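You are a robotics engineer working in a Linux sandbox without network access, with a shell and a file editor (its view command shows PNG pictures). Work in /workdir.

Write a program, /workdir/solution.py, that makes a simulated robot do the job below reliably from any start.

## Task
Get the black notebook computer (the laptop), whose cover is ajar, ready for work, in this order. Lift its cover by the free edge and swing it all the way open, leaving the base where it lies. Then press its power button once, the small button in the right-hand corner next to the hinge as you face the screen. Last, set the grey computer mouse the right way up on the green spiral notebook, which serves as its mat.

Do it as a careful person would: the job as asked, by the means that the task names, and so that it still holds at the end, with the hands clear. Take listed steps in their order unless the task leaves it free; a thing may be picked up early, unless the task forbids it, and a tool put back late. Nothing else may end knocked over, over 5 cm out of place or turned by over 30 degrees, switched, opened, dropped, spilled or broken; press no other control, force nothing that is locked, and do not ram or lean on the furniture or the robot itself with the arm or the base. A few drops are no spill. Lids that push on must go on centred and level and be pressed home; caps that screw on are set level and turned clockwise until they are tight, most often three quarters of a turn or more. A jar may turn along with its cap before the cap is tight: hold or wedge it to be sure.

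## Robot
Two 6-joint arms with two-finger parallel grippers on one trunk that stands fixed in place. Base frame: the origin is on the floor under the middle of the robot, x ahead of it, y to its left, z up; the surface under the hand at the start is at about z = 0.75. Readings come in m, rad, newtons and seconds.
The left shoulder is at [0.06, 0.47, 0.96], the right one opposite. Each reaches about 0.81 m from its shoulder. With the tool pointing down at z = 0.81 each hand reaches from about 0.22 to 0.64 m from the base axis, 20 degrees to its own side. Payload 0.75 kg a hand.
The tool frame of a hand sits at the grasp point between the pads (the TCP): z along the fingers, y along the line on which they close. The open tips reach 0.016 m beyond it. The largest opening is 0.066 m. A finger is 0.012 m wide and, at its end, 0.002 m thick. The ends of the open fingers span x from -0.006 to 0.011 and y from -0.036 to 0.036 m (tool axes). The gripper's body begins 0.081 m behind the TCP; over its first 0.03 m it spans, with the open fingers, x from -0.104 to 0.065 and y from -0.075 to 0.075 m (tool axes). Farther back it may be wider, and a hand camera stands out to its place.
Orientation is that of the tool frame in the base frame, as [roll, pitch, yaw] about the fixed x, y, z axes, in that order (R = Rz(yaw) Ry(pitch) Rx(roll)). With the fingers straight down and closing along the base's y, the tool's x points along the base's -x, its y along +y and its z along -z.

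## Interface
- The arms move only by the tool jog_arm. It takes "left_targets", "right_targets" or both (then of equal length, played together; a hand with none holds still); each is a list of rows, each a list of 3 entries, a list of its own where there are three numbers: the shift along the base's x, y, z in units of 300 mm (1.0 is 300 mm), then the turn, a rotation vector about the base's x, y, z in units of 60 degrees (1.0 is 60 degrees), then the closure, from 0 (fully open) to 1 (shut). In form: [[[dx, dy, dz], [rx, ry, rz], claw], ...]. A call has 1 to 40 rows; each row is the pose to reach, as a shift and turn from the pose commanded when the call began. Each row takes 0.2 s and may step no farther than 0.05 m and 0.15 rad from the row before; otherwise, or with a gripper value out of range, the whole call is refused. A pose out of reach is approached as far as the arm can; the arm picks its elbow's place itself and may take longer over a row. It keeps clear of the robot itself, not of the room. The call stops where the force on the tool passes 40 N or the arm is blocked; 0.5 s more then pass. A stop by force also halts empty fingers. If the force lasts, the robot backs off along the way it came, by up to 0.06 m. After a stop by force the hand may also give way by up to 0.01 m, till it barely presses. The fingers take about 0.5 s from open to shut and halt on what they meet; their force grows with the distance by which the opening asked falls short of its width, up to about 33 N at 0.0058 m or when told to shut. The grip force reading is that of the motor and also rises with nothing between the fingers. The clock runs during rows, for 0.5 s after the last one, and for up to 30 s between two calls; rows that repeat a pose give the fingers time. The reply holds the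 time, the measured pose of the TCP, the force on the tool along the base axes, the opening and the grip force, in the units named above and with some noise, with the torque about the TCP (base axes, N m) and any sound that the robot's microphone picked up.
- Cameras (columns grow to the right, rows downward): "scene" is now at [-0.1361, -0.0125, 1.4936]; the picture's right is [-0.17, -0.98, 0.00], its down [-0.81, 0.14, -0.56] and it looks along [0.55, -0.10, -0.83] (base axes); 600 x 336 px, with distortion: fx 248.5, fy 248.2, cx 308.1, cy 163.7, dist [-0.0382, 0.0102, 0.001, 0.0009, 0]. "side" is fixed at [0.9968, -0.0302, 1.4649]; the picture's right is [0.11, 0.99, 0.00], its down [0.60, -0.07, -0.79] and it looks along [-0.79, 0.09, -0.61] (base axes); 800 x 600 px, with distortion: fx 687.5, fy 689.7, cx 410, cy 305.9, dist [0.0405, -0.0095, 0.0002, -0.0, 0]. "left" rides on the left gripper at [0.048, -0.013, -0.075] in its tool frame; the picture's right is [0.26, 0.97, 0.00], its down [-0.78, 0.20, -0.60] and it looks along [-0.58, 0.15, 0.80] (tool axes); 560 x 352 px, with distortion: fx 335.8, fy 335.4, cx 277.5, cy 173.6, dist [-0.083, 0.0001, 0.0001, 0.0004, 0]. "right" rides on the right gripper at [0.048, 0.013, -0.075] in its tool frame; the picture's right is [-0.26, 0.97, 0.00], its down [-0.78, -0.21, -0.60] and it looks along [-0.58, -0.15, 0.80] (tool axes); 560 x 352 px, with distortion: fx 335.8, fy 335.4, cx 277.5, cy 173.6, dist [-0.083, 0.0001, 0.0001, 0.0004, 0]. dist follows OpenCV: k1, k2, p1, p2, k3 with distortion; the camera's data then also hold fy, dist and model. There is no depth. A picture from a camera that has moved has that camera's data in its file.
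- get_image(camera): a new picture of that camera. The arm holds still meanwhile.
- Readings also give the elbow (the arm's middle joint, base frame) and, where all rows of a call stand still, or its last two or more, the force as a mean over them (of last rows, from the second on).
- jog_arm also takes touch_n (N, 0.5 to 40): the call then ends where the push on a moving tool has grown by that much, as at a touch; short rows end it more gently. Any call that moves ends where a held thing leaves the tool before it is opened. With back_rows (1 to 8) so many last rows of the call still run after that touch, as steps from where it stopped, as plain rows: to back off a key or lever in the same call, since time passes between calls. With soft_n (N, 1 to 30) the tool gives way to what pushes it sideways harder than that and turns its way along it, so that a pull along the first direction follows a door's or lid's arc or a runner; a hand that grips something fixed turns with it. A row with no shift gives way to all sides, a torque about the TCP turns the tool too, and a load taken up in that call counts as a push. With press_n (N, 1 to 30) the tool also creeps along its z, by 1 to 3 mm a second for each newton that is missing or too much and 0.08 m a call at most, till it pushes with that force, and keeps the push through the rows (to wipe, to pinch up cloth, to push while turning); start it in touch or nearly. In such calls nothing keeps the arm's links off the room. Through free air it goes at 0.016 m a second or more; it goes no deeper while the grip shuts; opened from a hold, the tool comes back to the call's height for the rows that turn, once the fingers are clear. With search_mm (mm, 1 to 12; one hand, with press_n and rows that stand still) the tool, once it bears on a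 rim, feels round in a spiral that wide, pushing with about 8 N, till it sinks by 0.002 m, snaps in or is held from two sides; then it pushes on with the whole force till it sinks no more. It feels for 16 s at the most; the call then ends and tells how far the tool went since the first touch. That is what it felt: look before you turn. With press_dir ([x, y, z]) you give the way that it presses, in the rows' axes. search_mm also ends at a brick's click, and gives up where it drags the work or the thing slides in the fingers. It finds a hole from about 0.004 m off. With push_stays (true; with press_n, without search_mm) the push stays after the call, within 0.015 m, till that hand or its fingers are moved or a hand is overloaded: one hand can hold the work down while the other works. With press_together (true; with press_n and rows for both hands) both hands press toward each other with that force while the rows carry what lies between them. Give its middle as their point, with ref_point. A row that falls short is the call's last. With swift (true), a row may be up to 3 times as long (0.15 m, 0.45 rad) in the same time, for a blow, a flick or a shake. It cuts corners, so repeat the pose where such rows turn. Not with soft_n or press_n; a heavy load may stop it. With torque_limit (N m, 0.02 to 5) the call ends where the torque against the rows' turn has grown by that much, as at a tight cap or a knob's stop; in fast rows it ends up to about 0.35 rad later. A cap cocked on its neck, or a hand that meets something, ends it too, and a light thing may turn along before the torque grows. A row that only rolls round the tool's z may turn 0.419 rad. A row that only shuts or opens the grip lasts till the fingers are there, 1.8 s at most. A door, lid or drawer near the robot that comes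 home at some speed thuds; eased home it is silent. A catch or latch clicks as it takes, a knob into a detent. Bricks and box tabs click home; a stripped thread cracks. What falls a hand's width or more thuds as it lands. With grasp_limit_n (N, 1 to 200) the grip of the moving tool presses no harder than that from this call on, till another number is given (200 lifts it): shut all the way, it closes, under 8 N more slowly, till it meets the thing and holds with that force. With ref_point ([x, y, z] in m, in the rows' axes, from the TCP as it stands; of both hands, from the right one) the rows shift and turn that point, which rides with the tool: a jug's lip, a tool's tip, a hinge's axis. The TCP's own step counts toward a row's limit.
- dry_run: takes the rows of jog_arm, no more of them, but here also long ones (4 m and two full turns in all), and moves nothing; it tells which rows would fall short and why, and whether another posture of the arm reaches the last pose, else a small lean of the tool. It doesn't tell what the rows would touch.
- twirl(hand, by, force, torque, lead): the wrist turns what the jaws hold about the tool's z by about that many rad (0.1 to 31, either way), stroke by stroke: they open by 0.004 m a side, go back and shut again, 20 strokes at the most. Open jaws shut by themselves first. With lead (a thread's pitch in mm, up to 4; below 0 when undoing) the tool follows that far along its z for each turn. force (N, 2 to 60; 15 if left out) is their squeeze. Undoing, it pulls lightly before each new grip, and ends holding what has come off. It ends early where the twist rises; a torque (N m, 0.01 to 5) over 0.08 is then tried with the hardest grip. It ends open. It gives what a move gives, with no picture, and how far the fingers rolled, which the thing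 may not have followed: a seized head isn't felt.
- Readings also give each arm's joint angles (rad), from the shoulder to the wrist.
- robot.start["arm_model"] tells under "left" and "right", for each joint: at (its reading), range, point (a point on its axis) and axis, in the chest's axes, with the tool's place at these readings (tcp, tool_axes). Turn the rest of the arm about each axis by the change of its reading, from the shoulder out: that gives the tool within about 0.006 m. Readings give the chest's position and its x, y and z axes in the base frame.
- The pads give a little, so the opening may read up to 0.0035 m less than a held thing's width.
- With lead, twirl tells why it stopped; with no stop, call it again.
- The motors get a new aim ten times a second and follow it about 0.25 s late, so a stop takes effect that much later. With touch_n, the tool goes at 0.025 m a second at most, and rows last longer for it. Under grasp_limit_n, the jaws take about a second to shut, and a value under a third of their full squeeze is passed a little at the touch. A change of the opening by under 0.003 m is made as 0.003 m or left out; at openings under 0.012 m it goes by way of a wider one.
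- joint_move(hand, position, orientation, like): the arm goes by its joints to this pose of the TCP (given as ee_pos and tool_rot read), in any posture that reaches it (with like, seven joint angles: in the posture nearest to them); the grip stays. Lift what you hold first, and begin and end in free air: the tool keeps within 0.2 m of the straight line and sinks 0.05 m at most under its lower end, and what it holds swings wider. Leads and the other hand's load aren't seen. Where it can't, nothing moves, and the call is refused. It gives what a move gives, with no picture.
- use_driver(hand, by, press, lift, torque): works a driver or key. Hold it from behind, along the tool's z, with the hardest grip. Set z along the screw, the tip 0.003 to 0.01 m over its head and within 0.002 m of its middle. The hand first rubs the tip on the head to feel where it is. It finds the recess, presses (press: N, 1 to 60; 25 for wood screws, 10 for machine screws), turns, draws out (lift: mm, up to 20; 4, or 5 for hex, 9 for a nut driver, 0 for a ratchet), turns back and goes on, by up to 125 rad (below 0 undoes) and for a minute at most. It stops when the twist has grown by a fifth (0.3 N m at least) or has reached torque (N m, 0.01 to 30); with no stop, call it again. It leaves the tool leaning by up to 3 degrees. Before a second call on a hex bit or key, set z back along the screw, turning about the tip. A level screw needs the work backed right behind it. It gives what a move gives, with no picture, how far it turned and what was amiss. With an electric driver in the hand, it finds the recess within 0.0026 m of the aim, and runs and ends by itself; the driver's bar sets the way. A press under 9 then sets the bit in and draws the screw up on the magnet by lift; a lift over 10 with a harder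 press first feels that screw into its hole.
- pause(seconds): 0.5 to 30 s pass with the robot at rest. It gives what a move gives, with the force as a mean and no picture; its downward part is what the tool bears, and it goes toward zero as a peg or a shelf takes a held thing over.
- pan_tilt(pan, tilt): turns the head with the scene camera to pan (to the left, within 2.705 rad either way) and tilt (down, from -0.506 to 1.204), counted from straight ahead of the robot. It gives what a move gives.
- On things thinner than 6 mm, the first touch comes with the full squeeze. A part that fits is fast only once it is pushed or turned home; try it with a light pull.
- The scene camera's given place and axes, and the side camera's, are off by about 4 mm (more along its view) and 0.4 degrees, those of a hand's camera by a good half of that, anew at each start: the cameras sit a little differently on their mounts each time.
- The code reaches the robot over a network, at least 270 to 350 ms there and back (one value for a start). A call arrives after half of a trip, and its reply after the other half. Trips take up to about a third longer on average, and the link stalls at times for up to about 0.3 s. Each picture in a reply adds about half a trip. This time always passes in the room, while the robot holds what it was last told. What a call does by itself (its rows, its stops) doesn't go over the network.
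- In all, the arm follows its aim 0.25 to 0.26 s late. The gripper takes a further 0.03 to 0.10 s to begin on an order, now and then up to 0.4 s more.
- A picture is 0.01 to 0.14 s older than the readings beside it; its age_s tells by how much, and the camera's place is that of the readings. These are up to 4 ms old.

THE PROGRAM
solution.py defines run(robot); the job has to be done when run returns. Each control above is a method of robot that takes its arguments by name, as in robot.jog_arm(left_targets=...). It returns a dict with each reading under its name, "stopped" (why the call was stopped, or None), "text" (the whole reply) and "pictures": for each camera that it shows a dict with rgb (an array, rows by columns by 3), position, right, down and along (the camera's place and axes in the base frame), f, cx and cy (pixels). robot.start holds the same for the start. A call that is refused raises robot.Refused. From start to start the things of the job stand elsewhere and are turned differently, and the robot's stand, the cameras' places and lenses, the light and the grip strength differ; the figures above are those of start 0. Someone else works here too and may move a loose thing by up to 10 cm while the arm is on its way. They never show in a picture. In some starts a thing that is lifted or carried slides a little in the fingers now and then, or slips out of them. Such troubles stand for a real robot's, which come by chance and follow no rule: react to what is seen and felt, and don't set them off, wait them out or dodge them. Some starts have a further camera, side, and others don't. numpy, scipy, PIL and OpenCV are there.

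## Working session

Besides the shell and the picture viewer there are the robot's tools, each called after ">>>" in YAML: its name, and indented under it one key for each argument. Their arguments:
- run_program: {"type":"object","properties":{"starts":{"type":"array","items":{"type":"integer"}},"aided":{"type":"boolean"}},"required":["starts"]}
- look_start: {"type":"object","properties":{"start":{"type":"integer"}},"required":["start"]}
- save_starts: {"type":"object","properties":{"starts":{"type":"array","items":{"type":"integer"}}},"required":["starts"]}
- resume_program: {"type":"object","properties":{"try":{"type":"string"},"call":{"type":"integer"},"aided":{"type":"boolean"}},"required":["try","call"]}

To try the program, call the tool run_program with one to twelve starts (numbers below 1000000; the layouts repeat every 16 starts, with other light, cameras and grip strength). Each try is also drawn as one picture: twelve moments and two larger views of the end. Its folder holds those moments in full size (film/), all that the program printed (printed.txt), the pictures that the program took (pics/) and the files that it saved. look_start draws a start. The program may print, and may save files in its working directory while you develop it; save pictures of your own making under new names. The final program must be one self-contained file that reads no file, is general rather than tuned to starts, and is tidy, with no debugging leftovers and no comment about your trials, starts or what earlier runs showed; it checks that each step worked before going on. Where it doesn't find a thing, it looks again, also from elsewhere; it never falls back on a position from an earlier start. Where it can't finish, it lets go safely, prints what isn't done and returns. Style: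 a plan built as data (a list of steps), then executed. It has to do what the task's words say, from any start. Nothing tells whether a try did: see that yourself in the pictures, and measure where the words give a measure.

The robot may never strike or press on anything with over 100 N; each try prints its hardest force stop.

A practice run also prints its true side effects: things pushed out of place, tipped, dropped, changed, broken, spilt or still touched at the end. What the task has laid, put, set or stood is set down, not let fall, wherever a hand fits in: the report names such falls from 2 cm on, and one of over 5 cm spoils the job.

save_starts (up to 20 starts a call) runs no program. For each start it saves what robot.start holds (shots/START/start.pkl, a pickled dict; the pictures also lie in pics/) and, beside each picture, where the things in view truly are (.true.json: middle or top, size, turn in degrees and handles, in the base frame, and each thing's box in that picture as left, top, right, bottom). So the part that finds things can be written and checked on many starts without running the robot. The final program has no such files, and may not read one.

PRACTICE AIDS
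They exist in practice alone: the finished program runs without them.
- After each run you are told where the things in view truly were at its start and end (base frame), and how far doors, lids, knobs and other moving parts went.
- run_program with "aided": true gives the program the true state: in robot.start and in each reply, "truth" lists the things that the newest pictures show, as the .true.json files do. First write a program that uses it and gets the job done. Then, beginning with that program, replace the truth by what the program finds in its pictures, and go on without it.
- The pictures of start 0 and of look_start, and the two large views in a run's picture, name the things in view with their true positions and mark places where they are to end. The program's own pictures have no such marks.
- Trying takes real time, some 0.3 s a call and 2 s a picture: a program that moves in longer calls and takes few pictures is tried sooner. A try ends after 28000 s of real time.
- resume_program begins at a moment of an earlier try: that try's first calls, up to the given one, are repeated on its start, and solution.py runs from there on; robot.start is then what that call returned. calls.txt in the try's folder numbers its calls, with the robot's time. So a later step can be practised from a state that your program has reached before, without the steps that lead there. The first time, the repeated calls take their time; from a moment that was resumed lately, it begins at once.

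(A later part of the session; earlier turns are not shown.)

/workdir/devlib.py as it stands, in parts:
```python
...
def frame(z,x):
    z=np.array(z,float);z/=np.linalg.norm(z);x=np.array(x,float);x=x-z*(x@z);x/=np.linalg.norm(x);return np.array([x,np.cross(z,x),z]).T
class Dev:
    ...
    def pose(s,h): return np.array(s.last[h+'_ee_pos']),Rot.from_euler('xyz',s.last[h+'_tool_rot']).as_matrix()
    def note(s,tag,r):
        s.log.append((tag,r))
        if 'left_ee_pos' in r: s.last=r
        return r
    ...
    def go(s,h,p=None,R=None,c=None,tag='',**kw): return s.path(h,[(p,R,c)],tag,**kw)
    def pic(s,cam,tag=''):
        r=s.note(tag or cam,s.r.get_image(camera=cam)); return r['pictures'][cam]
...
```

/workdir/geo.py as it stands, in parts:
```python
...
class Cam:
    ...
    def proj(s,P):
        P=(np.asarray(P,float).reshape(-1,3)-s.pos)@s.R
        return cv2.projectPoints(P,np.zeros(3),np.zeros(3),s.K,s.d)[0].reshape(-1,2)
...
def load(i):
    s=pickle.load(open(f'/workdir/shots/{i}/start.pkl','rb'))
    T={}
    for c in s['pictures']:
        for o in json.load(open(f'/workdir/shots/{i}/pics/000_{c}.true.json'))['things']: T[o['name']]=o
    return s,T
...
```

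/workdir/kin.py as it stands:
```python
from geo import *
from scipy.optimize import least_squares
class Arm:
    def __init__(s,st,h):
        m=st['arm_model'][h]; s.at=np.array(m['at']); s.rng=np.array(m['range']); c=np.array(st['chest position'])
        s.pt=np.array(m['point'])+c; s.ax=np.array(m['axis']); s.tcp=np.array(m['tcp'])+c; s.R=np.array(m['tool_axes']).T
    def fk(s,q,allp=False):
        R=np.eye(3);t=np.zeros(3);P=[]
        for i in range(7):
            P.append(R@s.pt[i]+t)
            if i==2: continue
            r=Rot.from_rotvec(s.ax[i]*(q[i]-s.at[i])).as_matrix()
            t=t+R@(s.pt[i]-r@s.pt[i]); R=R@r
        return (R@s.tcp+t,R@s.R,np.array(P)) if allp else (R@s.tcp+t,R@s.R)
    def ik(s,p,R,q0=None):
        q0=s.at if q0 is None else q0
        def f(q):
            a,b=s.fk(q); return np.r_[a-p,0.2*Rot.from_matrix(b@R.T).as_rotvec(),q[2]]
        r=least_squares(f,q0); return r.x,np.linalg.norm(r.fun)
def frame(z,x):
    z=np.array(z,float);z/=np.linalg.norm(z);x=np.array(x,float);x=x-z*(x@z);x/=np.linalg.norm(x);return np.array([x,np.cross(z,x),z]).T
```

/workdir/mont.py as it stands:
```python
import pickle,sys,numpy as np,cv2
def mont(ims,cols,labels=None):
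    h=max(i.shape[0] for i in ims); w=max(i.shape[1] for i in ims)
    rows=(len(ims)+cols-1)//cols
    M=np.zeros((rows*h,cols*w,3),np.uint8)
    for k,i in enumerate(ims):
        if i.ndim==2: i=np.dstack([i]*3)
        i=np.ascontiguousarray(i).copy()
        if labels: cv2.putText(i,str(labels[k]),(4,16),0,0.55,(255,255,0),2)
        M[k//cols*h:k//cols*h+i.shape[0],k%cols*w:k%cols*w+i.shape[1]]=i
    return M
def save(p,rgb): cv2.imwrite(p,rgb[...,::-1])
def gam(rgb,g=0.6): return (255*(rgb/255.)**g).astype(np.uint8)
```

View /workdir/runs/002_start5/film.png

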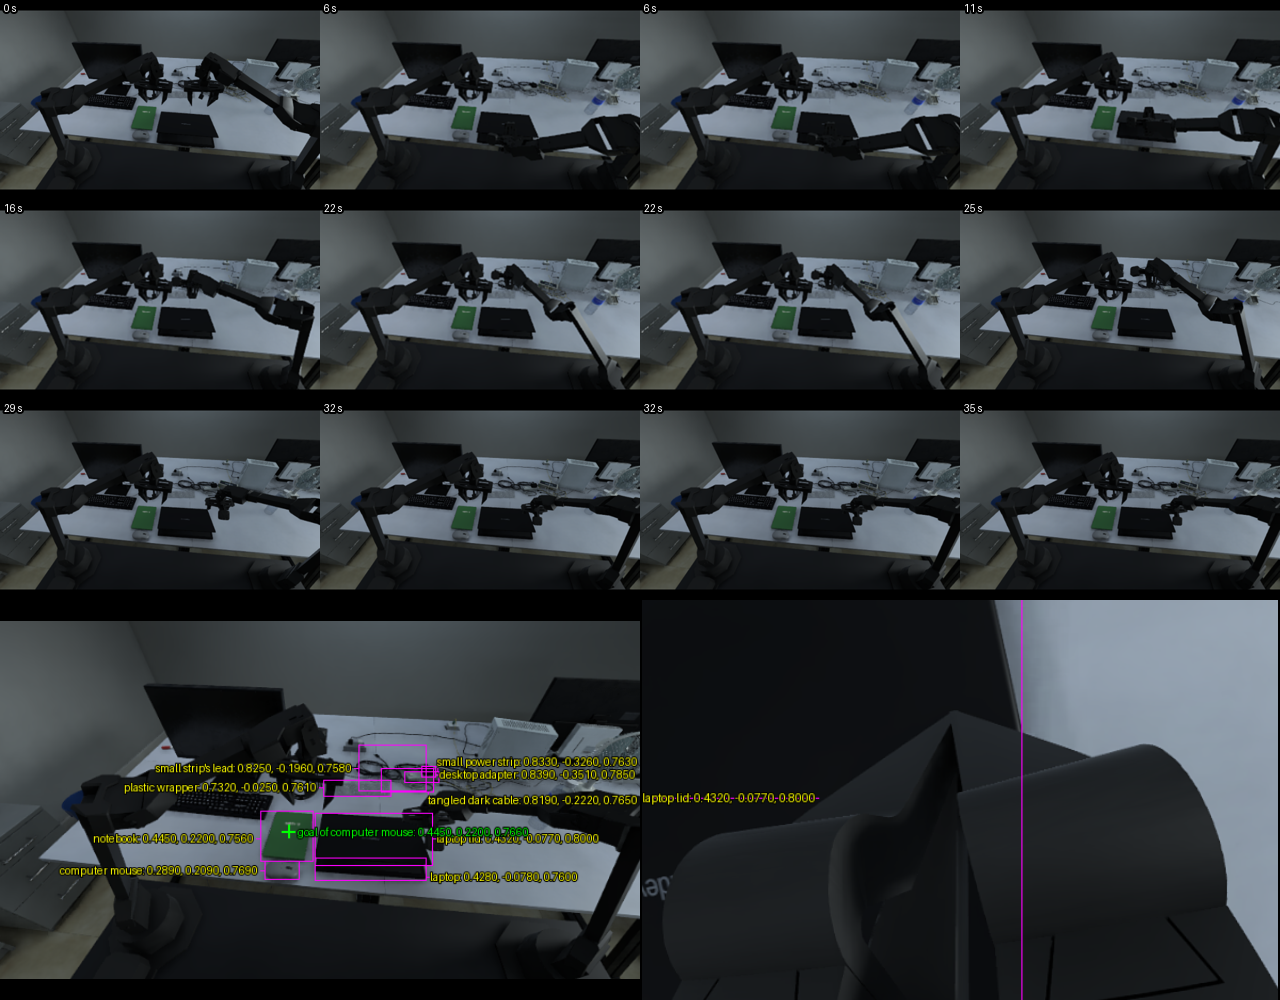

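```bash
cd /workdir; cat > show.py <<'EOF'
import sys,pickle
from mont import *
# usage: show.py run cols width idx[:x0,y0,x1,y1]...
L=pickle.load(open(f'runs/{sys.argv[1]}/log.pkl','rb')); cols=int(sys.argv[2]); W=int(sys.argv[3])
ims=[];lab=[]
for a in sys.argv[4:]:
    i=int(a.split(':')[0])
    for c,p in L[i][1]['pictures'].items():
        im=p['rgb']
        if ':' in a:
            x0,y0,x1,y1=map(int,a.split(':')[1].split(',')); im=im[y0:y1,x0:x1]
        ims.append(cv2.resize(gam(im,0.55),(W,int(W*im.shape[0]/im.shape[1])),interpolation=cv2.INTER_AREA if W<im.shape[1] else cv2.INTER_CUBIC));lab.append(f'{i} {L[i][0]}')
save('tmp/a.png',mont(ims,cols,lab))
EOF
python3 show.py 002_start5 3 520 8:180,130,700,600 11:180,130,700,600 14:180,130,700,600 6 9 12
python3 -c "
import pickle
L=pickle.load(open('runs/002_start5/log.pkl','rb'))
for i in (8,10,11,12,13,14):
    print(i,[o for o in L[i][1].get('truth',[]) if 'laptop' in o['name']])
"
```

```text
8 [{'name': 'laptop lid', 'centre': [0.382, -0.08, 0.813], 'handles': [[0.271, -0.08, 0.853]], 'moves': 'turns', 'axis': [0.0, 1.0, 0.0], 'pivot': [0.493, -0.08, 0.772], 'now': 19.9, 'shut_open': [0.0, 105.0]}, {'name': 'laptop', 'centre': [0.375, -0.08, 0.76], 'size': [0.36, 0.245, 0.021], 'yaw': 90.0, 'tilt': 0, 'foot_top_z': [0.75, 0.771]}]
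10 [{'name': 'laptop lid', 'centre': [0.403, -0.079, 0.838], 'handles': [[0.304, -0.079, 0.902]], 'moves': 'turns', 'axis': [0.01, 1.0, 0.0], 'pivot': [0.502, -0.08, 0.773], 'now': 22.4, 'shut_open': [0.0, 105.0]}, {'name': 'laptop', 'centre': [0.384, -0.079, 0.783], 'size': [0.36, 0.245, 0.021], 'yaw': 90.0, 'tilt': 11, 'foot_top_z': [0.75, 0.816]}]
11 [{'name': 'laptop lid', 'centre': [0.403, -0.079, 0.838], 'handles': [[0.304, -0.078, 0.903]], 'moves': 'turns', 'axis': [0.01, 1.0, 0.0], 'pivot': [0.502, -0.079, 0.773], 'now': 22.4, 'shut_open': [0.0, 105.0]}, {'name': 'laptop', 'centre': [0.384, -0.079, 0.783], 'size': [0.36, 0.245, 0.021], 'yaw': 90.0, 'tilt': 11, 'foot_top_z': [0.75, 0.817]}]
12 [{'name': 'laptop lid', 'centre': [0.404, -0.079, 0.838], 'handles': [[0.305, -0.078, 0.903]], 'moves': 'turns', 'axis': [0.01, 1.0, 0.0], 'pivot': [0.503, -0.079, 0.773], 'now': 22.4, 'shut_open': [0.0, 105.0]}, {'name': 'laptop', 'centre': [0.384, -0.079, 0.783], 'size': [0.36, 0.245, 0.021], 'yaw': 90.0, 'tilt': 11, 'foot_top_z': [0.75, 0.817]}]
13 [{'name': 'laptop lid', 'centre': [0.453, -0.077, 0.85], 'handles': [[0.363, -0.078, 0.927]], 'moves': 'turns', 'axis': [-0.01, 1.0, 0.0], 'pivot': [0.543, -0.076, 0.773], 'now': 25.0, 'shut_open': [0.0, 105.0]}, {'name': 'laptop', 'centre': [0.425, -0.077, 0.793], 'size': [0.36, 0.245, 0.021], 'yaw': 91.0, 'tilt': 16, 'foot_top_z': [0.75, 0.836]}]
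14 [{'name': 'laptop lid', 'centre': [0.432, -0.077, 0.8], 'handles': [[0.317, -0.08, 0.828]], 'moves': 'turns', 'axis': [-0.02, 1.0, 0.0], 'pivot': [0.547, -0.075, 0.772], 'now': 13.7, 'shut_open': [0.0, 105.0]}, {'name': 'laptop', 'centre': [0.428, -0.078, 0.76], 'size': [0.36, 0.245, 0.021], 'yaw': 91.0, 'tilt': 0, 'foot_top_z': [0.75, 0.771]}]
```

View /workdir/tmp/a.png

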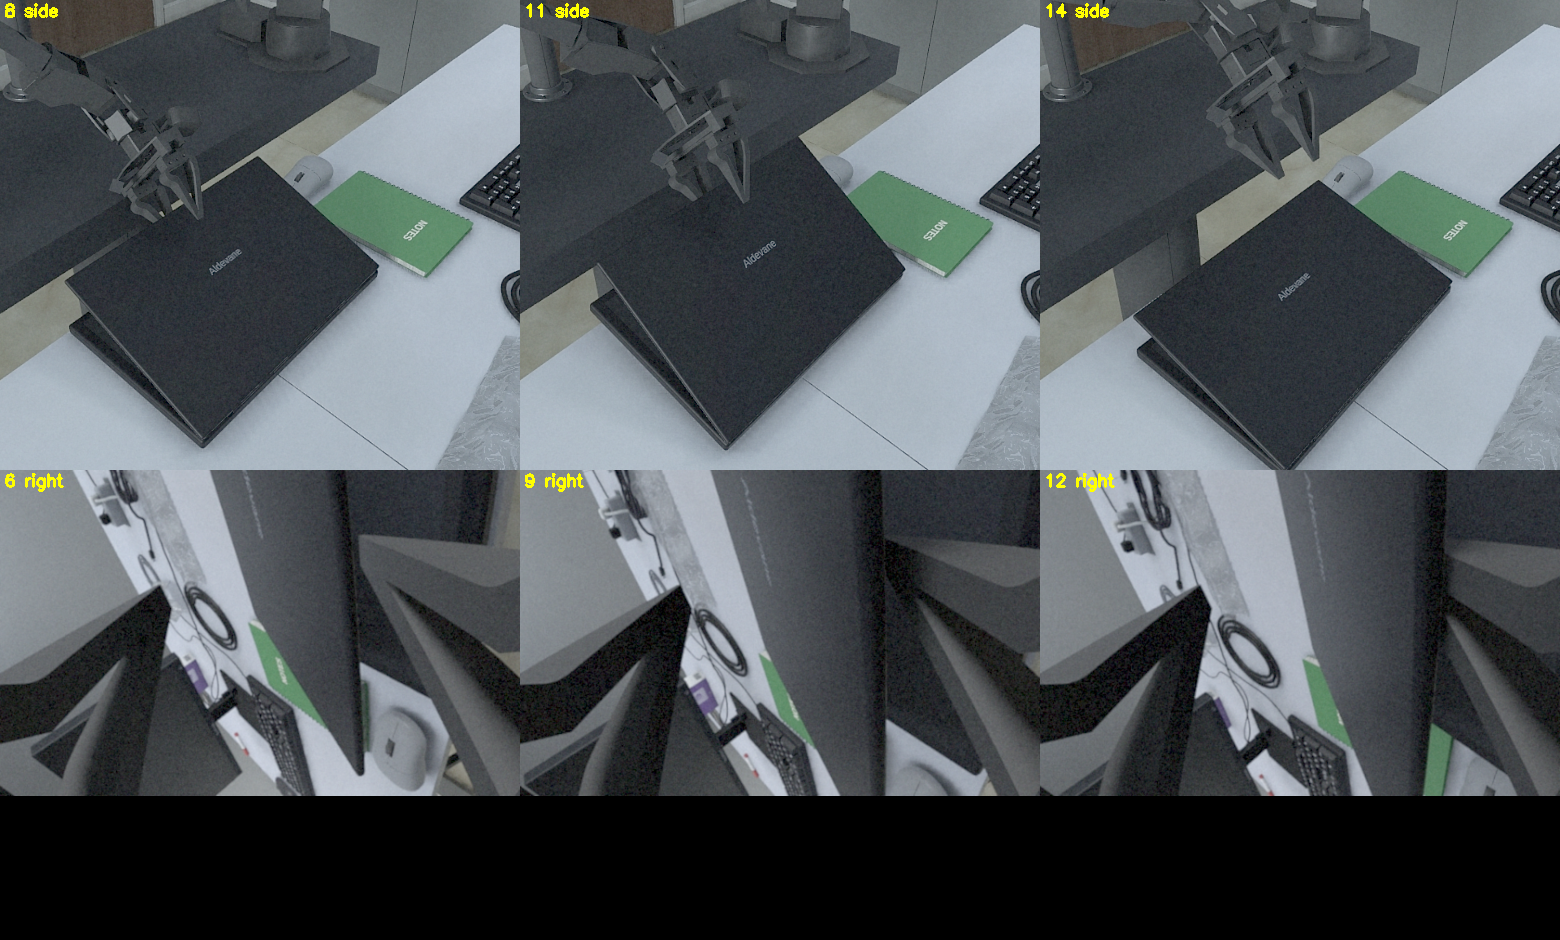

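```bash
cd /workdir; cat > e2.py <<'EOF'
def main(d):
    h='right'
    p0,R0=d.pose(h); cmd=p0.copy()
    def rel(v,n=1,hold=0,tag='',**kw):
        nonlocal cmd
        v=np.array(v,float)/1000
        rows=[[(v*k/n/0.3).tolist(),[0,0,0],0] for k in range(1,n+1)]; rows+=[rows[-1]]*hold
        r=d.note(tag,d.r.jog_arm(right_targets=rows,**kw)); cmd=cmd+v
        a,b=d.pose(h)
        print(f"t={r['t']:.1f}",v*1000,n,hold,'off',np.round((a-cmd)*1000,1),np.round(np.degrees(Rot.from_matrix(b@R0.T).as_rotvec()),1),r['right_contact_force'],r['stopped'] or '')
    def pause(s):
        r=d.note('p',d.r.pause(seconds=s)); a,b=d.pose(h); print('pause',np.round((a-cmd)*1000,1),r['right_contact_force'])
    rel([150,-270,-200],12); pause(1); pause(2); rel([0,0,0]); rel([0,0,0],1,5); rel([0,0,0],1,5)
    rel([0,0,-50],5,5); pause(1)
    for k in range(5): rel([0,0,-3],1)
    for k in range(7): rel([0,0,3],1)
    for k in range(5): rel([2,0,0],1)
    for k in range(6): rel([-2,0,0],1)
    for k in range(5): rel([0,2,0],1)
    for k in range(6): rel([0,-2,0],1,3)
    rel([0,0,40],10); rel([0,0,-40],10); rel([40,0,0],10); rel([-40,0,0],10)
    S=np.array(d.r.start['pictures']['side']['position']); p=np.array([0.48,-0.33,0.93])
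    v=S-p; v/=np.linalg.norm(v); z=np.cross([0,0,1],v); z/=np.linalg.norm(z)
    print(v,z)
    R=frame(z,v); print(R)
    d.go(h,[0.48,-0.33,1.0],None,0)
    d.go(h,p+[0,0,.05],frame(z,np.cross(z,v)*np.sign(-np.cross(z,v)[2])),1,'sideview',hold=3); d.pic('side');d.pic('right')
    d.go(h,p+[0,0,.05],frame(z,-v),1,'topview',hold=3); d.pic('side')
    d.go(h,p+[0,0,.05],frame(z,v),0,'camview',hold=3); d.pic('side')
EOF
cat devlib.py e2.py > solution.py
```

```text
(no output)
```

>>> run_program:
  starts: [5]
  aided: true

```text
start 5: the program ran to its end; ended at 85 s after 54 calls; force stops 0; side effects: none; picture: runs/003_start5/film.png
truly, at the start (base frame, m): laptop lid middle [0.382, -0.08, 0.813], turned to 19.9 degrees (shut 0.0, open 105.0); computer mouse middle [0.289, 0.209, 0.769], turned -176.0 degrees; notebook middle [0.445, 0.22, 0.756], turned -90.0 degrees; laptop middle [0.375, -0.08, 0.76], turned 90.0 degrees
truly, at the end (base frame, m): laptop lid middle [0.382, -0.08, 0.813], turned to 19.9 degrees (shut 0.0, open 105.0); computer mouse middle [0.289, 0.209, 0.769], turned -176.0 degrees; notebook middle [0.445, 0.22, 0.756], turned -90.0 degrees; laptop middle [0.375, -0.08, 0.76], turned 90.0 degrees; desktop adapter middle [0.839, -0.351, 0.785], turned -76.0 degrees; spare black cable plug middle [0.813, -0.386, 0.754], turned 105.0 degrees; tangled dark cable middle [0.819, -0.222, 0.765]; small power strip middle [0.833, -0.326, 0.763], turned -76.0 degrees; small strip's lead middle [0.825, -0.196, 0.758]; bottle cap middle [0.59, -0.74, 0.966], turned -90.0 degrees; white line cord middle [0.815, -0.518, 0.776]; spare black cable middle [0.793, -0.532, 0.753]; plastic wrapper middle [0.732, -0.025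, 0.761], its own corners [[0.712, 0.119, 0.778], [0.741, -0.168, 0.777], [0.752, -0.169, 0.778], [0.723, 0.118, 0.777]], 52% lying open
truly, parts that move: laptop lid turns from 0 (shut) to 105 (open) degrees: 19.9 at the start, 19.9 to 19.9 on the way, 19.9 at the end; small power strip switch turns from -12 (shut) to 12 (open) degrees: 12 at the start, 12 to 12 on the way, 12 at the end
33.3 [2. 0. 0.] 1 0 off [-6.6 -1.8 -0.4] [ 0.8  0.7 -0.2] [-11.5, -3.1, -3.6] 
t=34.3 [2. 0. 0.] 1 0 off [-6.5 -1.4  1.8] [ 0.9  0.5 -0.2] [-11.5, -2.8, -4.2] 
t=35.3 [-2.  0.  0.] 1 0 off [-4.4 -1.6  1.9] [ 0.9  0.5 -0.2] [-4.0, -0.2, -0.5] 
t=36.3 [-2.  0.  0.] 1 0 off [-2.4 -1.6  1.9] [ 0.9  0.5 -0.2] [7.9, 2.4, 2.8] 
t=37.3 [-2.  0.  0.] 1 0 off [-2.4 -1.9  0.3] [ 0.8  0.7 -0.2] [10.8, 2.5, 1.8] 
t=38.3 [-2.  0.  0.] 1 0 off [-2.6 -2.7 -1.7] [ 0.6  1.  -0.2] [13.5, 3.8, -1.0] 
t=39.3 [-2.  0.  0.] 1 0 off [-3.1 -3.1 -3.5] [ 0.6  1.3 -0.2] [16.4, 3.4, -1.4] 
t=40.3 [-2.  0.  0.] 1 0 off [-3.3 -2.7 -4.5] [ 0.6  1.5 -0.1] [16.9, 4.6, -2.9] 
t=41.3 [0. 2. 0.] 1 0 off [-3.8 -3.1 -4.3] [ 0.6  1.5 -0.1] [16.0, 4.4, -3.6] 
t=42.3 [0. 2. 0.] 1 0 off [-4.2 -3.7 -4.5] [ 0.6  1.5 -0.1] [11.1, 1.7, -4.6] 
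t=43.3 [0. 2. 0.] 1 0 off [-4.8 -3.2 -4.3] [ 0.6  1.5 -0.1] [10.2, 1.6, -4.9] 
t=44.3 [0. 2. 0.] 1 0 off [-5.8 -2.8 -4.2] [ 0.5  1.5 -0.1] [3.8, 0.4, -5.2] 
t=45.3 [0. 2. 0.] 1 0 off [-6.  -3.6 -4.2] [ 0.5  1.5 -0.1] [5.2, 1.0, -4.9] 
t=46.9 [ 0. -2.  0.] 1 3 off [-6.  -1.4 -4.2] [ 0.5  1.5 -0.1] [1.8, 0.9, -6.4] 
t=48.5 [ 0. -2.  0.] 1 3 off [-5.7 -1.1 -4.5] [ 0.5  1.5 -0.2] [4.2, 1.9, -5.5] 
t=50.1 [ 0. -2.  0.] 1 3 off [-5.  -0.9 -4.3] [ 0.5  1.5 -0.2] [8.8, 3.8, -3.8] 
t=51.7 [ 0. -2.  0.] 1 3 off [-4.4 -1.  -4.1] [ 0.6  1.5 -0.2] [14.8, 5.9, -3.0] 
t=53.3 [ 0. -2.  0.] 1 3 off [-3.5 -1.4 -4.4] [ 0.6  1.4 -0.2] [14.5, 5.0, -2.1] 
t=54.9 [ 0. -2.  0.] 1 3 off [-3.4 -0.6 -4.1] [ 0.6  1.4 -0.2] [13.8, 3.8, -2.0] 
t=57.7 [ 0.  0. 40.] 10 0 off [-7.1 -2.3 -8.7] [ 0.5  2.  -0.2] [-2.4, -0.1, -9.6] 
t=60.5 [  0.   0. -40.] 10 0 off [-0.8 -0.8  8.9] [ 1.  -0.4 -0.2] [3.8, 2.6, 7.0] 
t=63.3 [40.  0.  0.] 10 0 off [-5.8 -1.9  2.9] [ 1.   0.2 -0.2] [-15.7, -3.6, -0.3] 
t=66.1 [-40.   0.   0.] 10 0 off [-3.6 -3.5 -4.3] [ 0.6  1.5 -0.1] [16.5, 3.3, -3.1] 
[ 0.5054 -0.3407  0.7928] [ 0.559   0.8292 -0.    ]
[[ 0.5054  0.6573  0.559 ]
 [-0.3407 -0.4432  0.8292]
 [ 0.7928 -0.6095 -0.    ]]
47  t=68.1 n=6 pos [ 0.4786 -0.3291  1.0067] err [-1.4  0.9  6.7] [ 0.3 -1.3  0.1] F [-18.0, -6.8, -6.9] w 0.066 0.0  
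48 sideview t=72.2 n=23 pos [ 0.4846 -0.3294  0.993 ] err [ 4.6  0.6 13. ] [ -0.9  23.6 -17.8] F [1.6, 3.1, 6.1] w 0.0 17.7  
51 topview t=76.7 n=14 pos [ 0.4767 -0.3288  0.9756] err [-3.3  1.2 -4.4] [-0.3  0.8 -0.4] F [-12.6, 3.1, 5.3] w 0.0 18.0  
53 camview t=84.4 n=30 pos [ 0.4798 -0.33    0.9742] err [-0.2  0.  -5.8] [-1.3  1.5  0.3] F [-7.7, 1.1, -2.9] w 0.0658 0.1
```

```bash
cd /workdir; cut -c1-200 $(ls -d runs/*|tail -1)/printed.txt
```

```text
t=3.1 [ 150. -270. -200.] 12 0 off [-3.1  0.6  8.7] [ 1.  -0.1 -0.1] [3.7, 0.3, 7.3] 
pause [-2.6 -0.1  8.4] [3.3, 1.8, 7.1]
pause [-2.6 -0.1  8.4] [2.8, 2.1, 7.4]
t=8.8 [0. 0. 0.] 1 0 off [-2.6 -0.1  8.4] [ 1.  -0.1 -0.1] [3.2, 2.6, 7.8] 
t=10.8 [0. 0. 0.] 1 5 off [-2.6 -0.1  8.4] [ 1.  -0.1 -0.1] [2.6, 2.5, 7.3] 
t=12.8 [0. 0. 0.] 1 5 off [-2.6 -0.1  8.4] [ 1.  -0.1 -0.1] [2.3, 2.8, 7.2] 
t=15.6 [  0.   0. -50.] 5 5 off [-1.5 -1.3  8. ] [ 1.  -0.2 -0.1] [4.2, 2.1, 7.0] 
pause [-1.5 -1.3  8. ] [4.1, 2.0, 6.7]
t=18.4 [ 0.  0. -3.] 1 0 off [-1.9 -1.5  8.8] [ 1.  -0.2 -0.1] [3.6, 2.0, 6.3] 
t=19.4 [ 0.  0. -3.] 1 0 off [-1.9 -1.3  9. ] [ 1.  -0.2 -0.1] [3.1, 1.3, 6.7] 
t=20.4 [ 0.  0. -3.] 1 0 off [-1.1 -1.4  8.6] [ 1.  -0.2 -0.1] [3.9, 1.3, 6.5] 
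t=21.4 [ 0.  0. -3.] 1 0 off [-1.1 -1.4  8.4] [ 1.  -0.3 -0.1] [1.9, 1.6, 5.6] 
t=22.4 [ 0.  0. -3.] 1 0 off [-0.8 -1.   8.3] [ 1.  -0.4 -0.1] [3.5, 0.8, 6.6] 
t=23.4 [0. 0. 3.] 1 0 off [-0.9 -1.   5.2] [ 1.  -0.4 -0.1] [1.7, 1.1, 2.0] 
t=24.4 [0. 0. 3.] 1 0 off [-2.8 -1.7  2.2] [ 0.9  0.1 -0.1] [1.2, 0.3, -0.3] 
t=25.4 [0. 0. 3.] 1 0 off [-4.8 -2.3 -0.5] [ 0.8  0.7 -0.1] [-1.3, -0.6, -3.9] 
t=26.4 [0. 0. 3.] 1 0 off [-6.3 -2.7 -3.5] [ 0.7  1.2 -0.1] [-1.3, -0.1, -6.9] 
t=27.4 [0. 0. 3.] 1 0 off [-7.8 -3.1 -6.6] [ 0.6  1.6 -0.1] [1.3, 0.6, -8.7] 
t=28.4 [0. 0. 3.] 1 0 off [-9.2 -3.6 -8.2] [ 0.5  2.  -0.1] [-1.3, -0.4, -9.8] 
t=29.4 [0. 0. 3.] 1 0 off [-8.6 -3.1 -8.5] [ 0.5  1.9 -0.1] [-1.0, 0.5, -9.9] 
t=30.3 [2. 0. 0.] 1 0 off [-8.5 -2.7 -6.4] [ 0.5  1.7 -0.1] [-3.4, -0.5, -8.9] 
t=31.3 [2. 0. 0.] 1 0 off [-7.9 -2.  -4.2] [ 0.6  1.3 -0.1] [-5.9, -0.7, -6.2] 
t=32.3 [2. 0. 0.] 1 0 off [-7.  -1.5 -2. ] [ 0.7  0.9 -0.1] [-9.4, -2.2, -4.8] 
t=33.3 [2. 0. 0.] 1 0 off [-6.6 -1.8 -0.4] [ 0.8  0.7 -0.2] [-11.5, -3.1, -3.6] 
t=34.3 [2. 0. 0.] 1 0 off [-6.5 -1.4  1.8] [ 0.9  0.5 -0.2] [-11.5, -2.8, -4.2] 
t=35.3 [-2.  0.  0.] 1 0 off [-4.4 -1.6  1.9] [ 0.9  0.5 -0.2] [-4.0, -0.2, -0.5] 
t=36.3 [-2.  0.  0.] 1 0 off [-2.4 -1.6  1.9] [ 0.9  0.5 -0.2] [7.9, 2.4, 2.8] 
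t=37.3 [-2.  0.  0.] 1 0 off [-2.4 -1.9  0.3] [ 0.8  0.7 -0.2] [10.8, 2.5, 1.8] 
t=38.3 [-2.  0.  0.] 1 0 off [-2.6 -2.7 -1.7] [ 0.6  1.  -0.2] [13.5, 3.8, -1.0] 
t=39.3 [-2.  0.  0.] 1 0 off [-3.1 -3.1 -3.5] [ 0.6  1.3 -0.2] [16.4, 3.4, -1.4] 
t=40.3 [-2.  0.  0.] 1 0 off [-3.3 -2.7 -4.5] [ 0.6  1.5 -0.1] [16.9, 4.6, -2.9] 
t=41.3 [0. 2. 0.] 1 0 off [-3.8 -3.1 -4.3] [ 0.6  1.5 -0.1] [16.0, 4.4, -3.6] 
t=42.3 [0. 2. 0.] 1 0 off [-4.2 -3.7 -4.5] [ 0.6  1.5 -0.1] [11.1, 1.7, -4.6] 
t=43.3 [0. 2. 0.] 1 0 off [-4.8 -3.2 -4.3] [ 0.6  1.5 -0.1] [10.2, 1.6, -4.9] 
t=44.3 [0. 2. 0.] 1 0 off [-5.8 -2.8 -4.2] [ 0.5  1.5 -0.1] [3.8, 0.4, -5.2] 
t=45.3 [0. 2. 0.] 1 0 off [-6.  -3.6 -4.2] [ 0.5  1.5 -0.1] [5.2, 1.0, -4.9] 
t=46.9 [ 0. -2.  0.] 1 3 off [-6.  -1.4 -4.2] [ 0.5  1.5 -0.1] [1.8, 0.9, -6.4] 
t=48.5 [ 0. -2.  0.] 1 3 off [-5.7 -1.1 -4.5] [ 0.5  1.5 -0.2] [4.2, 1.9, -5.5] 
t=50.1 [ 0. -2.  0.] 1 3 off [-5.  -0.9 -4.3] [ 0.5  1.5 -0.2] [8.8, 3.8, -3.8] 
t=51.7 [ 0. -2.  0.] 1 3 off [-4.4 -1.  -4.1] [ 0.6  1.5 -0.2] [14.8, 5.9, -3.0] 
t=53.3 [ 0. -2.  0.] 1 3 off [-3.5 -1.4 -4.4] [ 0.6  1.4 -0.2] [14.5, 5.0, -2.1] 
t=54.9 [ 0. -2.  0.] 1 3 off [-3.4 -0.6 -4.1] [ 0.6  1.4 -0.2] [13.8, 3.8, -2.0] 
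t=57.7 [ 0.  0. 40.] 10 0 off [-7.1 -2.3 -8.7] [ 0.5  2.  -0.2] [-2.4, -0.1, -9.6] 
t=60.5 [  0.   0. -40.] 10 0 off [-0.8 -0.8  8.9] [ 1.  -0.4 -0.2] [3.8, 2.6, 7.0] 
t=63.3 [40.  0.  0.] 10 0 off [-5.8 -1.9  2.9] [ 1.   0.2 -0.2] [-15.7, -3.6, -0.3] 
t=66.1 [-40.   0.   0.] 10 0 off [-3.6 -3.5 -4.3] [ 0.6  1.5 -0.1] [16.5, 3.3, -3.1] 
[ 0.5054 -0.3407  0.7928] [ 0.559   0.8292 -0.    ]
[[ 0.5054  0.6573  0.559 ]
 [-0.3407 -0.4432  0.8292]
 [ 0.7928 -0.6095 -0.    ]]
47  t=68.1 n=6 pos [ 0.4786 -0.3291  1.0067] err [-1.4  0.9  6.7] [ 0.3 -1.3  0.1] F [-18.0, -6.8, -6.9] w 0.066 0.0  
48 sideview t=72.2 n=23 pos [ 0.4846 -0.3294  0.993 ] err [ 4.6  0.6 13. ] [ -0.9  23.6 -17.8] F [1.6, 3.1, 6.1] w 0.0 17.7  
51 topview t=76.7 n=14 pos [ 0.4767 -0.3288  0.9756] err [-3.3  1.2 -4.4] [-0.3  0.8 -0.4] F [-12.6, 3.1, 5.3] w 0.0 18.0  
53 camview t=84.4 n=30 pos [ 0.4798 -0.33    0.9742] err [-0.2  0.  -5.8] [-1.3  1.5  0.3] F [-7.7, 1.1, -2.9] w 0.0658 0.1  
```

```bash
cd /workdir; python3 -c "
from geo import *; from mont import *
L=pickle.load(open('runs/003_start5/log.pkl','rb'))
ims=[]
for i,j in ((48,49),(51,52),(53,54)):
    r=L[i][1]; c=Cam(L[j][1]['pictures']['side']); p=np.array(r['right_ee_pos']); R=Rot.from_euler('xyz',r['right_tool_rot']).as_matrix()
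    print((c.pos-p)@R)
    u=c.proj(p+R@[0,0,-0.09])[0].astype(int); S=2; H=160
    big=cv2.copyMakeBorder(gam(c.rgb,.5),H,H,H,H,0)
    im=cv2.resize(big[u[1]:u[1]+2*H,u[0]:u[0]+2*H],None,fx=S,fy=S,interpolation=cv2.INTER_CUBIC)
    for z in np.arange(-0.2,0.021,0.02):
        for a in np.arange(-0.12,0.121,0.02):
            q=(c.proj(p+R@([a,0,z] if i==48 else [0,a,z]))[0]-u+H)*S
            cv2.circle(im,tuple(q.astype(int)),2 if abs(a)<1e-6 or abs(z)<1e-6 else 1,(255,0,0) if a>0.001 else (255,255,0),-1)
    ims.append(im)
save('tmp/a.png',mont(ims,3))
"
```

```text
[-0.14267517 -0.53339987 -0.0266772 ]
[-0.5698846  -0.025204   -0.00186438]
[ 0.56874123  0.02233899 -0.01607227]
```

View /workdir/tmp/a.png

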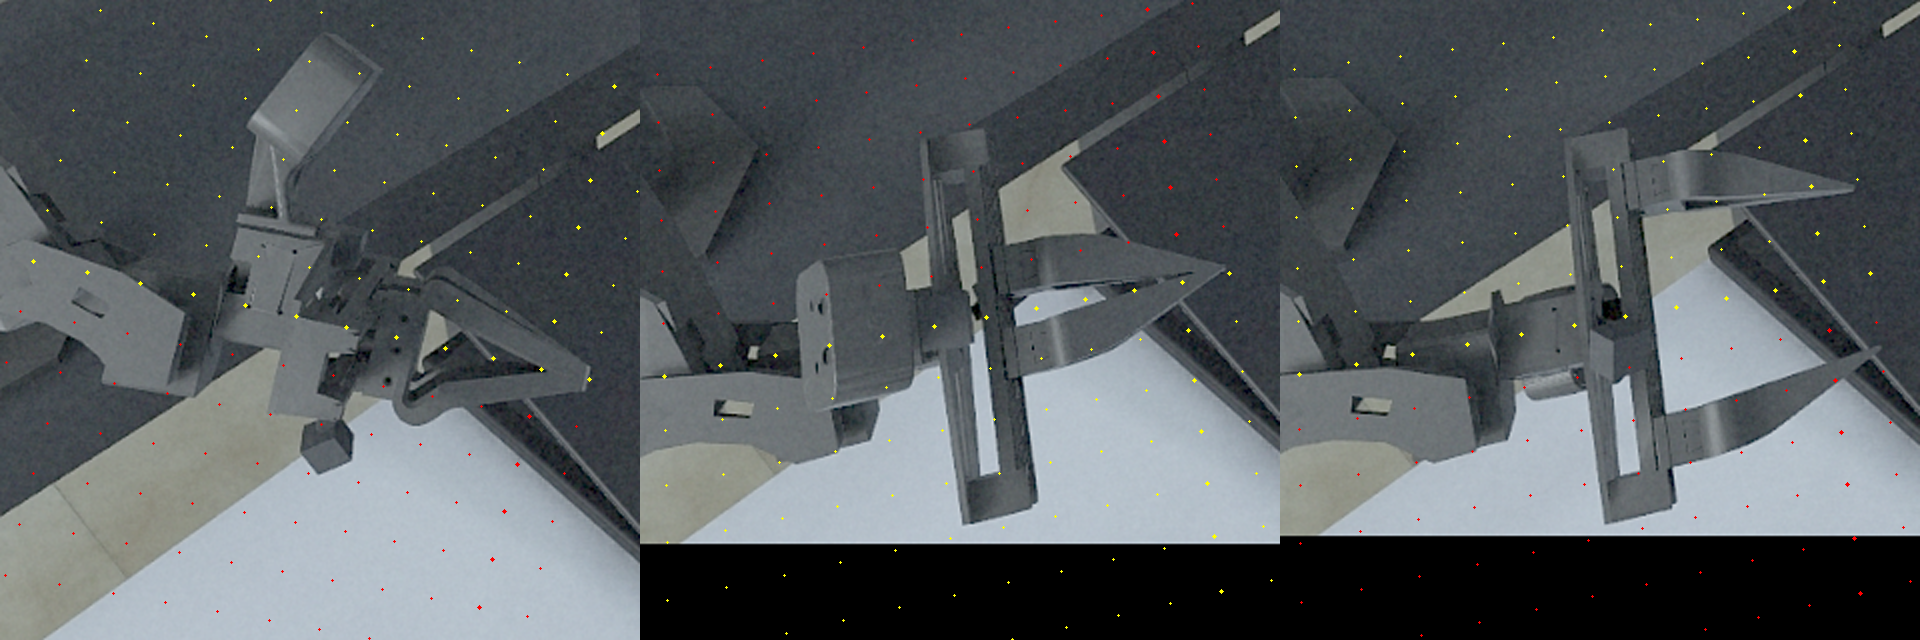

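```bash
cd /workdir; cat > clear.py <<'EOF'
from kin import *
import itertools
def boxpts(lo,hi,s=0.012):
    g=[np.linspace(a,b,max(2,int((b-a)/s)+1)) for a,b in zip(lo,hi)]
    P=np.array(list(itertools.product(*g))); on=((P==lo)|(P==hi)).sum(1)>=2
    return P[on]
def grip(w=0,camy=-0.013):
    P=[boxpts([-.035,-.075,-.108],[.035,.075,-.081]),boxpts([-.11,-.023,-.14],[-.035,.023,-.1]),boxpts([.035,camy-.015,-.095],[.065,camy+.015,-.065]),boxpts([-.035,-.03,-.23],[.03,.03,-.11],.03)]
    F=[]
    for z in np.linspace(-.08,.016,13):
        f=np.clip((.016-z)/.066,0,1)
        for sx in(-1,1):
            for sy in(-1,1): F.append([sx*(.005+.025*f),sy*(w/2+.002+.023*f),z])
    return np.vstack(P),np.array(F)
def dbox(P,lo,hi):
    q=np.maximum(np.array(lo)-P,P-np.array(hi)); return np.linalg.norm(np.maximum(q,0),axis=1)+np.minimum(q.max(1),0)
def dsweep(P,xh,yc,a0=20,a1=105,r=0.243):
    u=xh-P[:,0];v=P[:,2]-.772;rho=np.hypot(u,v);th=np.arctan2(v,u)
    tc=np.clip(th,np.radians(a0),np.radians(a1)); rr=np.clip(rho*np.cos(th-tc),0,r)
    d2=np.hypot(u-rr*np.cos(tc),v-rr*np.sin(tc)); dy=np.abs(P[:,1]-yc)-.18
    return np.hypot(d2,np.maximum(dy,0))
def ori(el,az,roll):
    el,az=np.radians([el,az]); z=np.array([np.cos(el)*np.cos(az),np.cos(el)*np.sin(az),-np.sin(el)])
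    return frame(z,[0,0,-1])@Rot.from_euler('z',roll,degrees=True).as_matrix()
if __name__=='__main__':
  B,F=grip(); G=np.vstack([B,F])
  for xh in (.444,.494):
   for ox,oy in((.025,.025),(.02,.03)):
    res=[]
    for el in range(25,80,5):
      for az in range(-130,1,10):
        for roll in range(-180,180,15):
            R=ori(el,az,roll); tip=np.array([xh-.241+ox,-.13+.18-oy,.771]); P=(G-[0,0,.016])@R.T+tip
            c=[dsweep(P,xh,-.13).min(),dbox(P,[-.3,-1,.77],[.18,1,.835]).min(),dbox(P,[.2,.05+.025,.7],[1,1,.79]).min(),P[:len(B),2].min()-.771]
            res.append((min(c),el,az,roll,np.round(c,3)))
    res.sort(key=lambda r:-r[0]); print(xh,ox,oy)
    for r in res[:7]: print('  ',r[1:])
EOF
python3 clear.py
python3 -c "
from kin import *
np.set_printoptions(precision=1,suppress=True,linewidth=200)
L=pickle.load(open('runs/003_start5/log.pkl','rb')); s=L[0][1]; A=Arm(s,'right')
mv=[[150,-270,-200]]+[[0,0,0]]*5+[[0,0,-50],[0,0,0]]+[[0,0,-3]]*5+[[0,0,3]]*7+[[2,0,0]]*5+[[-2,0,0]]*6+[[0,2,0]]*5+[[0,-2,0]]*6+[[0,0,40],[0,0,-40],[40,0,0],[-40,0,0]]
c=np.array(s['right_ee_pos']);R=Rot.from_euler('xyz',s['right_tool_rot']).as_matrix()
for k,m in enumerate(mv):
    c=c+np.array(m)/1000; r=L[k+1][1]; q=np.array(r['right_joint angles']); qc,_=A.ik(c,R,q)
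    if k%3==0 or k>40: print(m,(q-qc)*1000,(A.fk(q)[0]-r['right_ee_pos'])*1000)
"
```

```text
0.444 0.025 0.025
   (50, -130, -150, array([0.   , 0.029, 0.001, 0.02 ]))
   (50, -130, -135, array([0.   , 0.035, 0.005, 0.024]))
   (50, -130, -120, array([0.   , 0.029, 0.002, 0.021]))
   (50, -130, -105, array([0.   , 0.027, 0.003, 0.022]))
   (50, -130, -90, array([0.   , 0.024, 0.006, 0.026]))
   (50, -130, -75, array([0.   , 0.023, 0.002, 0.022]))
   (50, -130, -60, array([0.   , 0.032, 0.002, 0.021]))
0.444 0.02 0.03
   (50, -130, -150, array([0.   , 0.024, 0.001, 0.02 ]))
   (50, -130, -135, array([0.   , 0.032, 0.005, 0.024]))
   (50, -130, -120, array([0.   , 0.025, 0.002, 0.021]))
   (50, -130, -105, array([0.   , 0.022, 0.003, 0.022]))
   (50, -130, -90, array([0.   , 0.021, 0.007, 0.026]))
   (50, -130, -75, array([0.   , 0.018, 0.003, 0.022]))
   (50, -130, -60, array([0.   , 0.027, 0.002, 0.021]))
0.494 0.025 0.025
   (50, -60, -45, array([0.   , 0.   , 0.002, 0.024]))
   (50, -80, -90, array([0.   , 0.024, 0.006, 0.026]))
   (55, -60, -90, array([0.   , 0.001, 0.01 , 0.036]))
   (50, -130, -150, array([0.   , 0.079, 0.001, 0.02 ]))
   (50, -130, -135, array([0.   , 0.078, 0.005, 0.024]))
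   (50, -130, -120, array([0.   , 0.075, 0.002, 0.021]))
   (50, -130, -105, array([0.   , 0.072, 0.003, 0.022]))
0.494 0.02 0.03
   (55, -70, -90, array([0.   , 0.015, 0.012, 0.036]))
   (50, -130, -150, array([0.   , 0.074, 0.001, 0.02 ]))
   (50, -130, -135, array([0.   , 0.073, 0.005, 0.024]))
   (50, -130, -120, array([0.   , 0.07 , 0.002, 0.021]))
   (50, -130, -105, array([0.   , 0.068, 0.003, 0.022]))
   (50, -130, -90, array([0.   , 0.065, 0.007, 0.026]))
   (50, -130, -75, array([0.   , 0.068, 0.003, 0.022]))
[150, -270, -200] [ -4.9 -26.   -0.    0.8  19.   16.9 -10.9] [0.2 0.2 0.8]
[0, 0, 0] [ -6.9 -24.   -0.    2.8  19.   15.9 -11.9] [-0.6  0.1 -0.2]
[0, 0, -50] [ -9.9 -26.    0.    4.2  20.   13.6 -19.8] [-0.2  0.4  0.7]
[0, 0, -3] [ -9.9 -26.6  -0.    5.5  20.1  13.8 -20. ] [-0.1  0.3 -0.4]
[0, 0, -3] [ -9.9 -25.5   0.    7.3  20.3   8.  -21.4] [-0.7  0.1 -0.4]
[0, 0, 3] [ -9.9  -7.6  -0.   16.5  20.1  -0.2 -21. ] [-0.3  0.4 -0.6]
[0, 0, 3] [ -9.9   5.6  -0.   24.7  19.9   0.4 -20.7] [-0.2  0.6  0.2]
[2, 0, 0] [ -7.1  -4.3  -0.   21.4  19.8   1.7 -17.6] [0.2 0.6 0.6]
[2, 0, 0] [ -6.9 -20.3   0.   23.8  19.8   2.2 -13.4] [-0.8  0.2  0. ]
[-2, 0, 0] [-11.1  -4.3   0.    4.4  19.8   6.7 -19.6] [0.2 0.4 0.3]
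[-2, 0, 0] [-13.4   9.5   0.    3.3  19.8   9.9 -22. ] [-0.2  0.   0.2]
[0, 2, 0] [-12.7   4.9  -0.   11.2  19.6   7.4 -22.2] [-0.6  0.1 -0.2]
[0, -2, 0] [ -7.7   3.3  -0.   13.6  19.6   6.6 -16.2] [-0.5 -0.1 -0.3]
[0, -2, 0] [ -8.5   7.   -0.    5.5  19.8   9.1 -15.1] [ 0.  -0.1  0.2]
[0, -2, 0] [ -8.2  10.   -0.    2.   19.9   8.8 -15.9] [ 0.  -0.  -0.1]
[0, 0, 40] [-10.2  10.3  -0.   19.   19.1   3.4 -15.4] [-0.3 -0.1 -0. ]
[0, 0, -40] [-10.2 -25.   -0.    2.   19.9  12.8 -16.9] [-0.2  0.  -0.1]
[40, 0, 0] [ -8.4 -24.1   0.   24.2  19.8  -4.1 -15.5] [0.4 0.5 0.8]
[-40, 0, 0] [-15.2   8.   -0.    4.   19.9   8.8 -23.9] [0.4 0.2 0.4]
```

```bash
cd /workdir; cat > e2.py <<'EOF'
def main(d):
    h='right'
    S=np.array(d.r.start['pictures']['side']['position']); p=np.array([0.56,-0.30,1.05])
    v=S-p; v/=np.linalg.norm(v); z=np.cross([0,0,1],v); z/=np.linalg.norm(z); up=np.cross(v,z); up*=np.sign(up[2])
    d.go(h,[0.48,-0.33,1.0],None,0)
    d.go(h,p+0.09*z,frame(z,-up),1,'sideview',hold=3); d.go(h,p+0.09*z,frame(z,-up),1,'sideview',hold=3); d.pic('side')
    d.go(h,p+0.09*z,frame(z,-v),1,'topview',hold=3); d.pic('side')
    d.go(h,p+0.09*z,frame(z,up),1,'side2',hold=3); d.pic('side')
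    p=np.array([0.5,-0.30,1.0]); v=S-p; v/=np.linalg.norm(v)
    try:
        d.note('jm',d.r.joint_move(hand=h,position=(p+0.12*v).tolist(),orientation=Rot.from_matrix(frame(v,-up)).as_euler('xyz').tolist())); d.pic('side')
    except d.r.Refused as e: print(e)
EOF
cat devlib.py e2.py > solution.py
```

```text
(no output)
```

>>> run_program:
  starts: [5]
  aided: true

```text
start 5: the program ran to its end; ended at 18 s after 9 calls; force stops 0; side effects: none; picture: runs/004_start5/film.png
truly, at the start (base frame, m): laptop lid middle [0.382, -0.08, 0.813], turned to 19.9 degrees (shut 0.0, open 105.0); computer mouse middle [0.289, 0.209, 0.769], turned -176.0 degrees; notebook middle [0.445, 0.22, 0.756], turned -90.0 degrees; laptop middle [0.375, -0.08, 0.76], turned 90.0 degrees
truly, at the end (base frame, m): laptop lid middle [0.382, -0.08, 0.813], turned to 19.9 degrees (shut 0.0, open 105.0); computer mouse middle [0.289, 0.209, 0.769], turned -176.0 degrees; notebook middle [0.445, 0.22, 0.756], turned -90.0 degrees; tangled dark cable middle [0.819, -0.222, 0.765]; small strip's lead middle [0.825, -0.196, 0.758]; desktop adapter middle [0.839, -0.351, 0.785], turned -76.0 degrees; small power strip middle [0.833, -0.326, 0.763], turned -76.0 degrees; plastic wrapper middle [0.732, -0.025, 0.761], its own corners [[0.712, 0.119, 0.778], [0.741, -0.168, 0.777], [0.752, -0.169, 0.778], [0.723, 0.118, 0.777]], 52% lying open; spare black cable plug middle [0.813, -0.386, 0.754], turned 105.0 degrees; laptop middle [0.375, -0.08, 0.76], turned 90.0 degrees; laptop cable middle [0.907, -0.287, 0.757]; coiled network cable middle [0.882, -0.088, 0.759]
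truly, parts that move: laptop lid turns from 0 (shut) to 105 (open) degrees: 19.9 at the start, 19.9 to 19.9 on the way, 19.9 at the end; small power strip switch turns from -12 (shut) to 12 (open) degrees: 12 at the start, 12 to 12 on the way, 12 at the end
1  t=3.1 n=12 pos [ 0.4731 -0.3311  1.0027] err [-6.9 -1.1  2.7] [ 0.6  0.9 -0.1] F [-16.6, -6.4, -4.3] w 0.066 0.0  
2 sideview t=7.6 n=21 pos [ 0.6088 -0.2517  1.0389] err [-16.3 -13.9 -11.1] [ 0.  14.5 -8.3] F [-15.5, -3.1, 2.1] w 0.0 16.8  
3 sideview t=8.6 n=6 pos [ 0.6127 -0.2497  1.0435] err [-12.4 -11.9  -6.5] [ 0.1 12.5 -6.4] F [-16.6, -2.9, 0.9] w 0.0 17.5  
5 topview t=12.9 n=15 pos [ 0.6271 -0.24    1.0494] err [ 2.  -2.2 -0.6] [-0.5  1.  -1.5] F [-15.1, -3.2, 3.2] w 0.0 17.0  
7 side2 t=17.5 n=17 pos [ 0.6267 -0.237   1.051 ] err [1.6 0.8 1. ] [-0.9  0.1 -1.6] F [0.8, -0.6, 1.4] w 0.0 17.1  
it found no way there; nothing moved
```

```bash
cd /workdir; python3 -c "
from geo import *; from mont import *
L=pickle.load(open('runs/004_start5/log.pkl','rb'))
ims=[]
for j,(t,q) in enumerate(L):
    if t!='side': continue
    r=L[j-1][1]; c=Cam(q['pictures']['side']); p=np.array(r['right_ee_pos']); R=Rot.from_euler('xyz',r['right_tool_rot']).as_matrix()
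    v=(c.pos-p)@R; print(v); k=np.argmax(abs(v))
    a,b=np.meshgrid(np.arange(-0.2,0.04,0.0005),np.arange(-0.13,0.11,0.0005))
    P=[np.dstack([0*a,b,a]),np.dstack([b,0*a,a]),np.dstack([b,a+0.08,0*a-0.09])][k]
    u=c.proj(P.reshape(-1,3)@R.T+p).reshape(*a.shape,2).astype(np.float32)
    im=cv2.remap(gam(c.rgb,.5),u,None,cv2.INTER_CUBIC)
    for x in range(0,480,40):
        for y in range(20,480,40): cv2.circle(im,(x,y),2 if y==260 or x==(400 if k<2 else 240) else 1,(255,255,0),-1)
    ims.append(im)
save('tmp/a.png',mont(ims,4))
"
```

```text
[-0.06239388 -0.48065452 -0.09946863]
[-0.48332778  0.00270323 -0.08839729]
[-0.00742313  0.48429972 -0.08711306]
```

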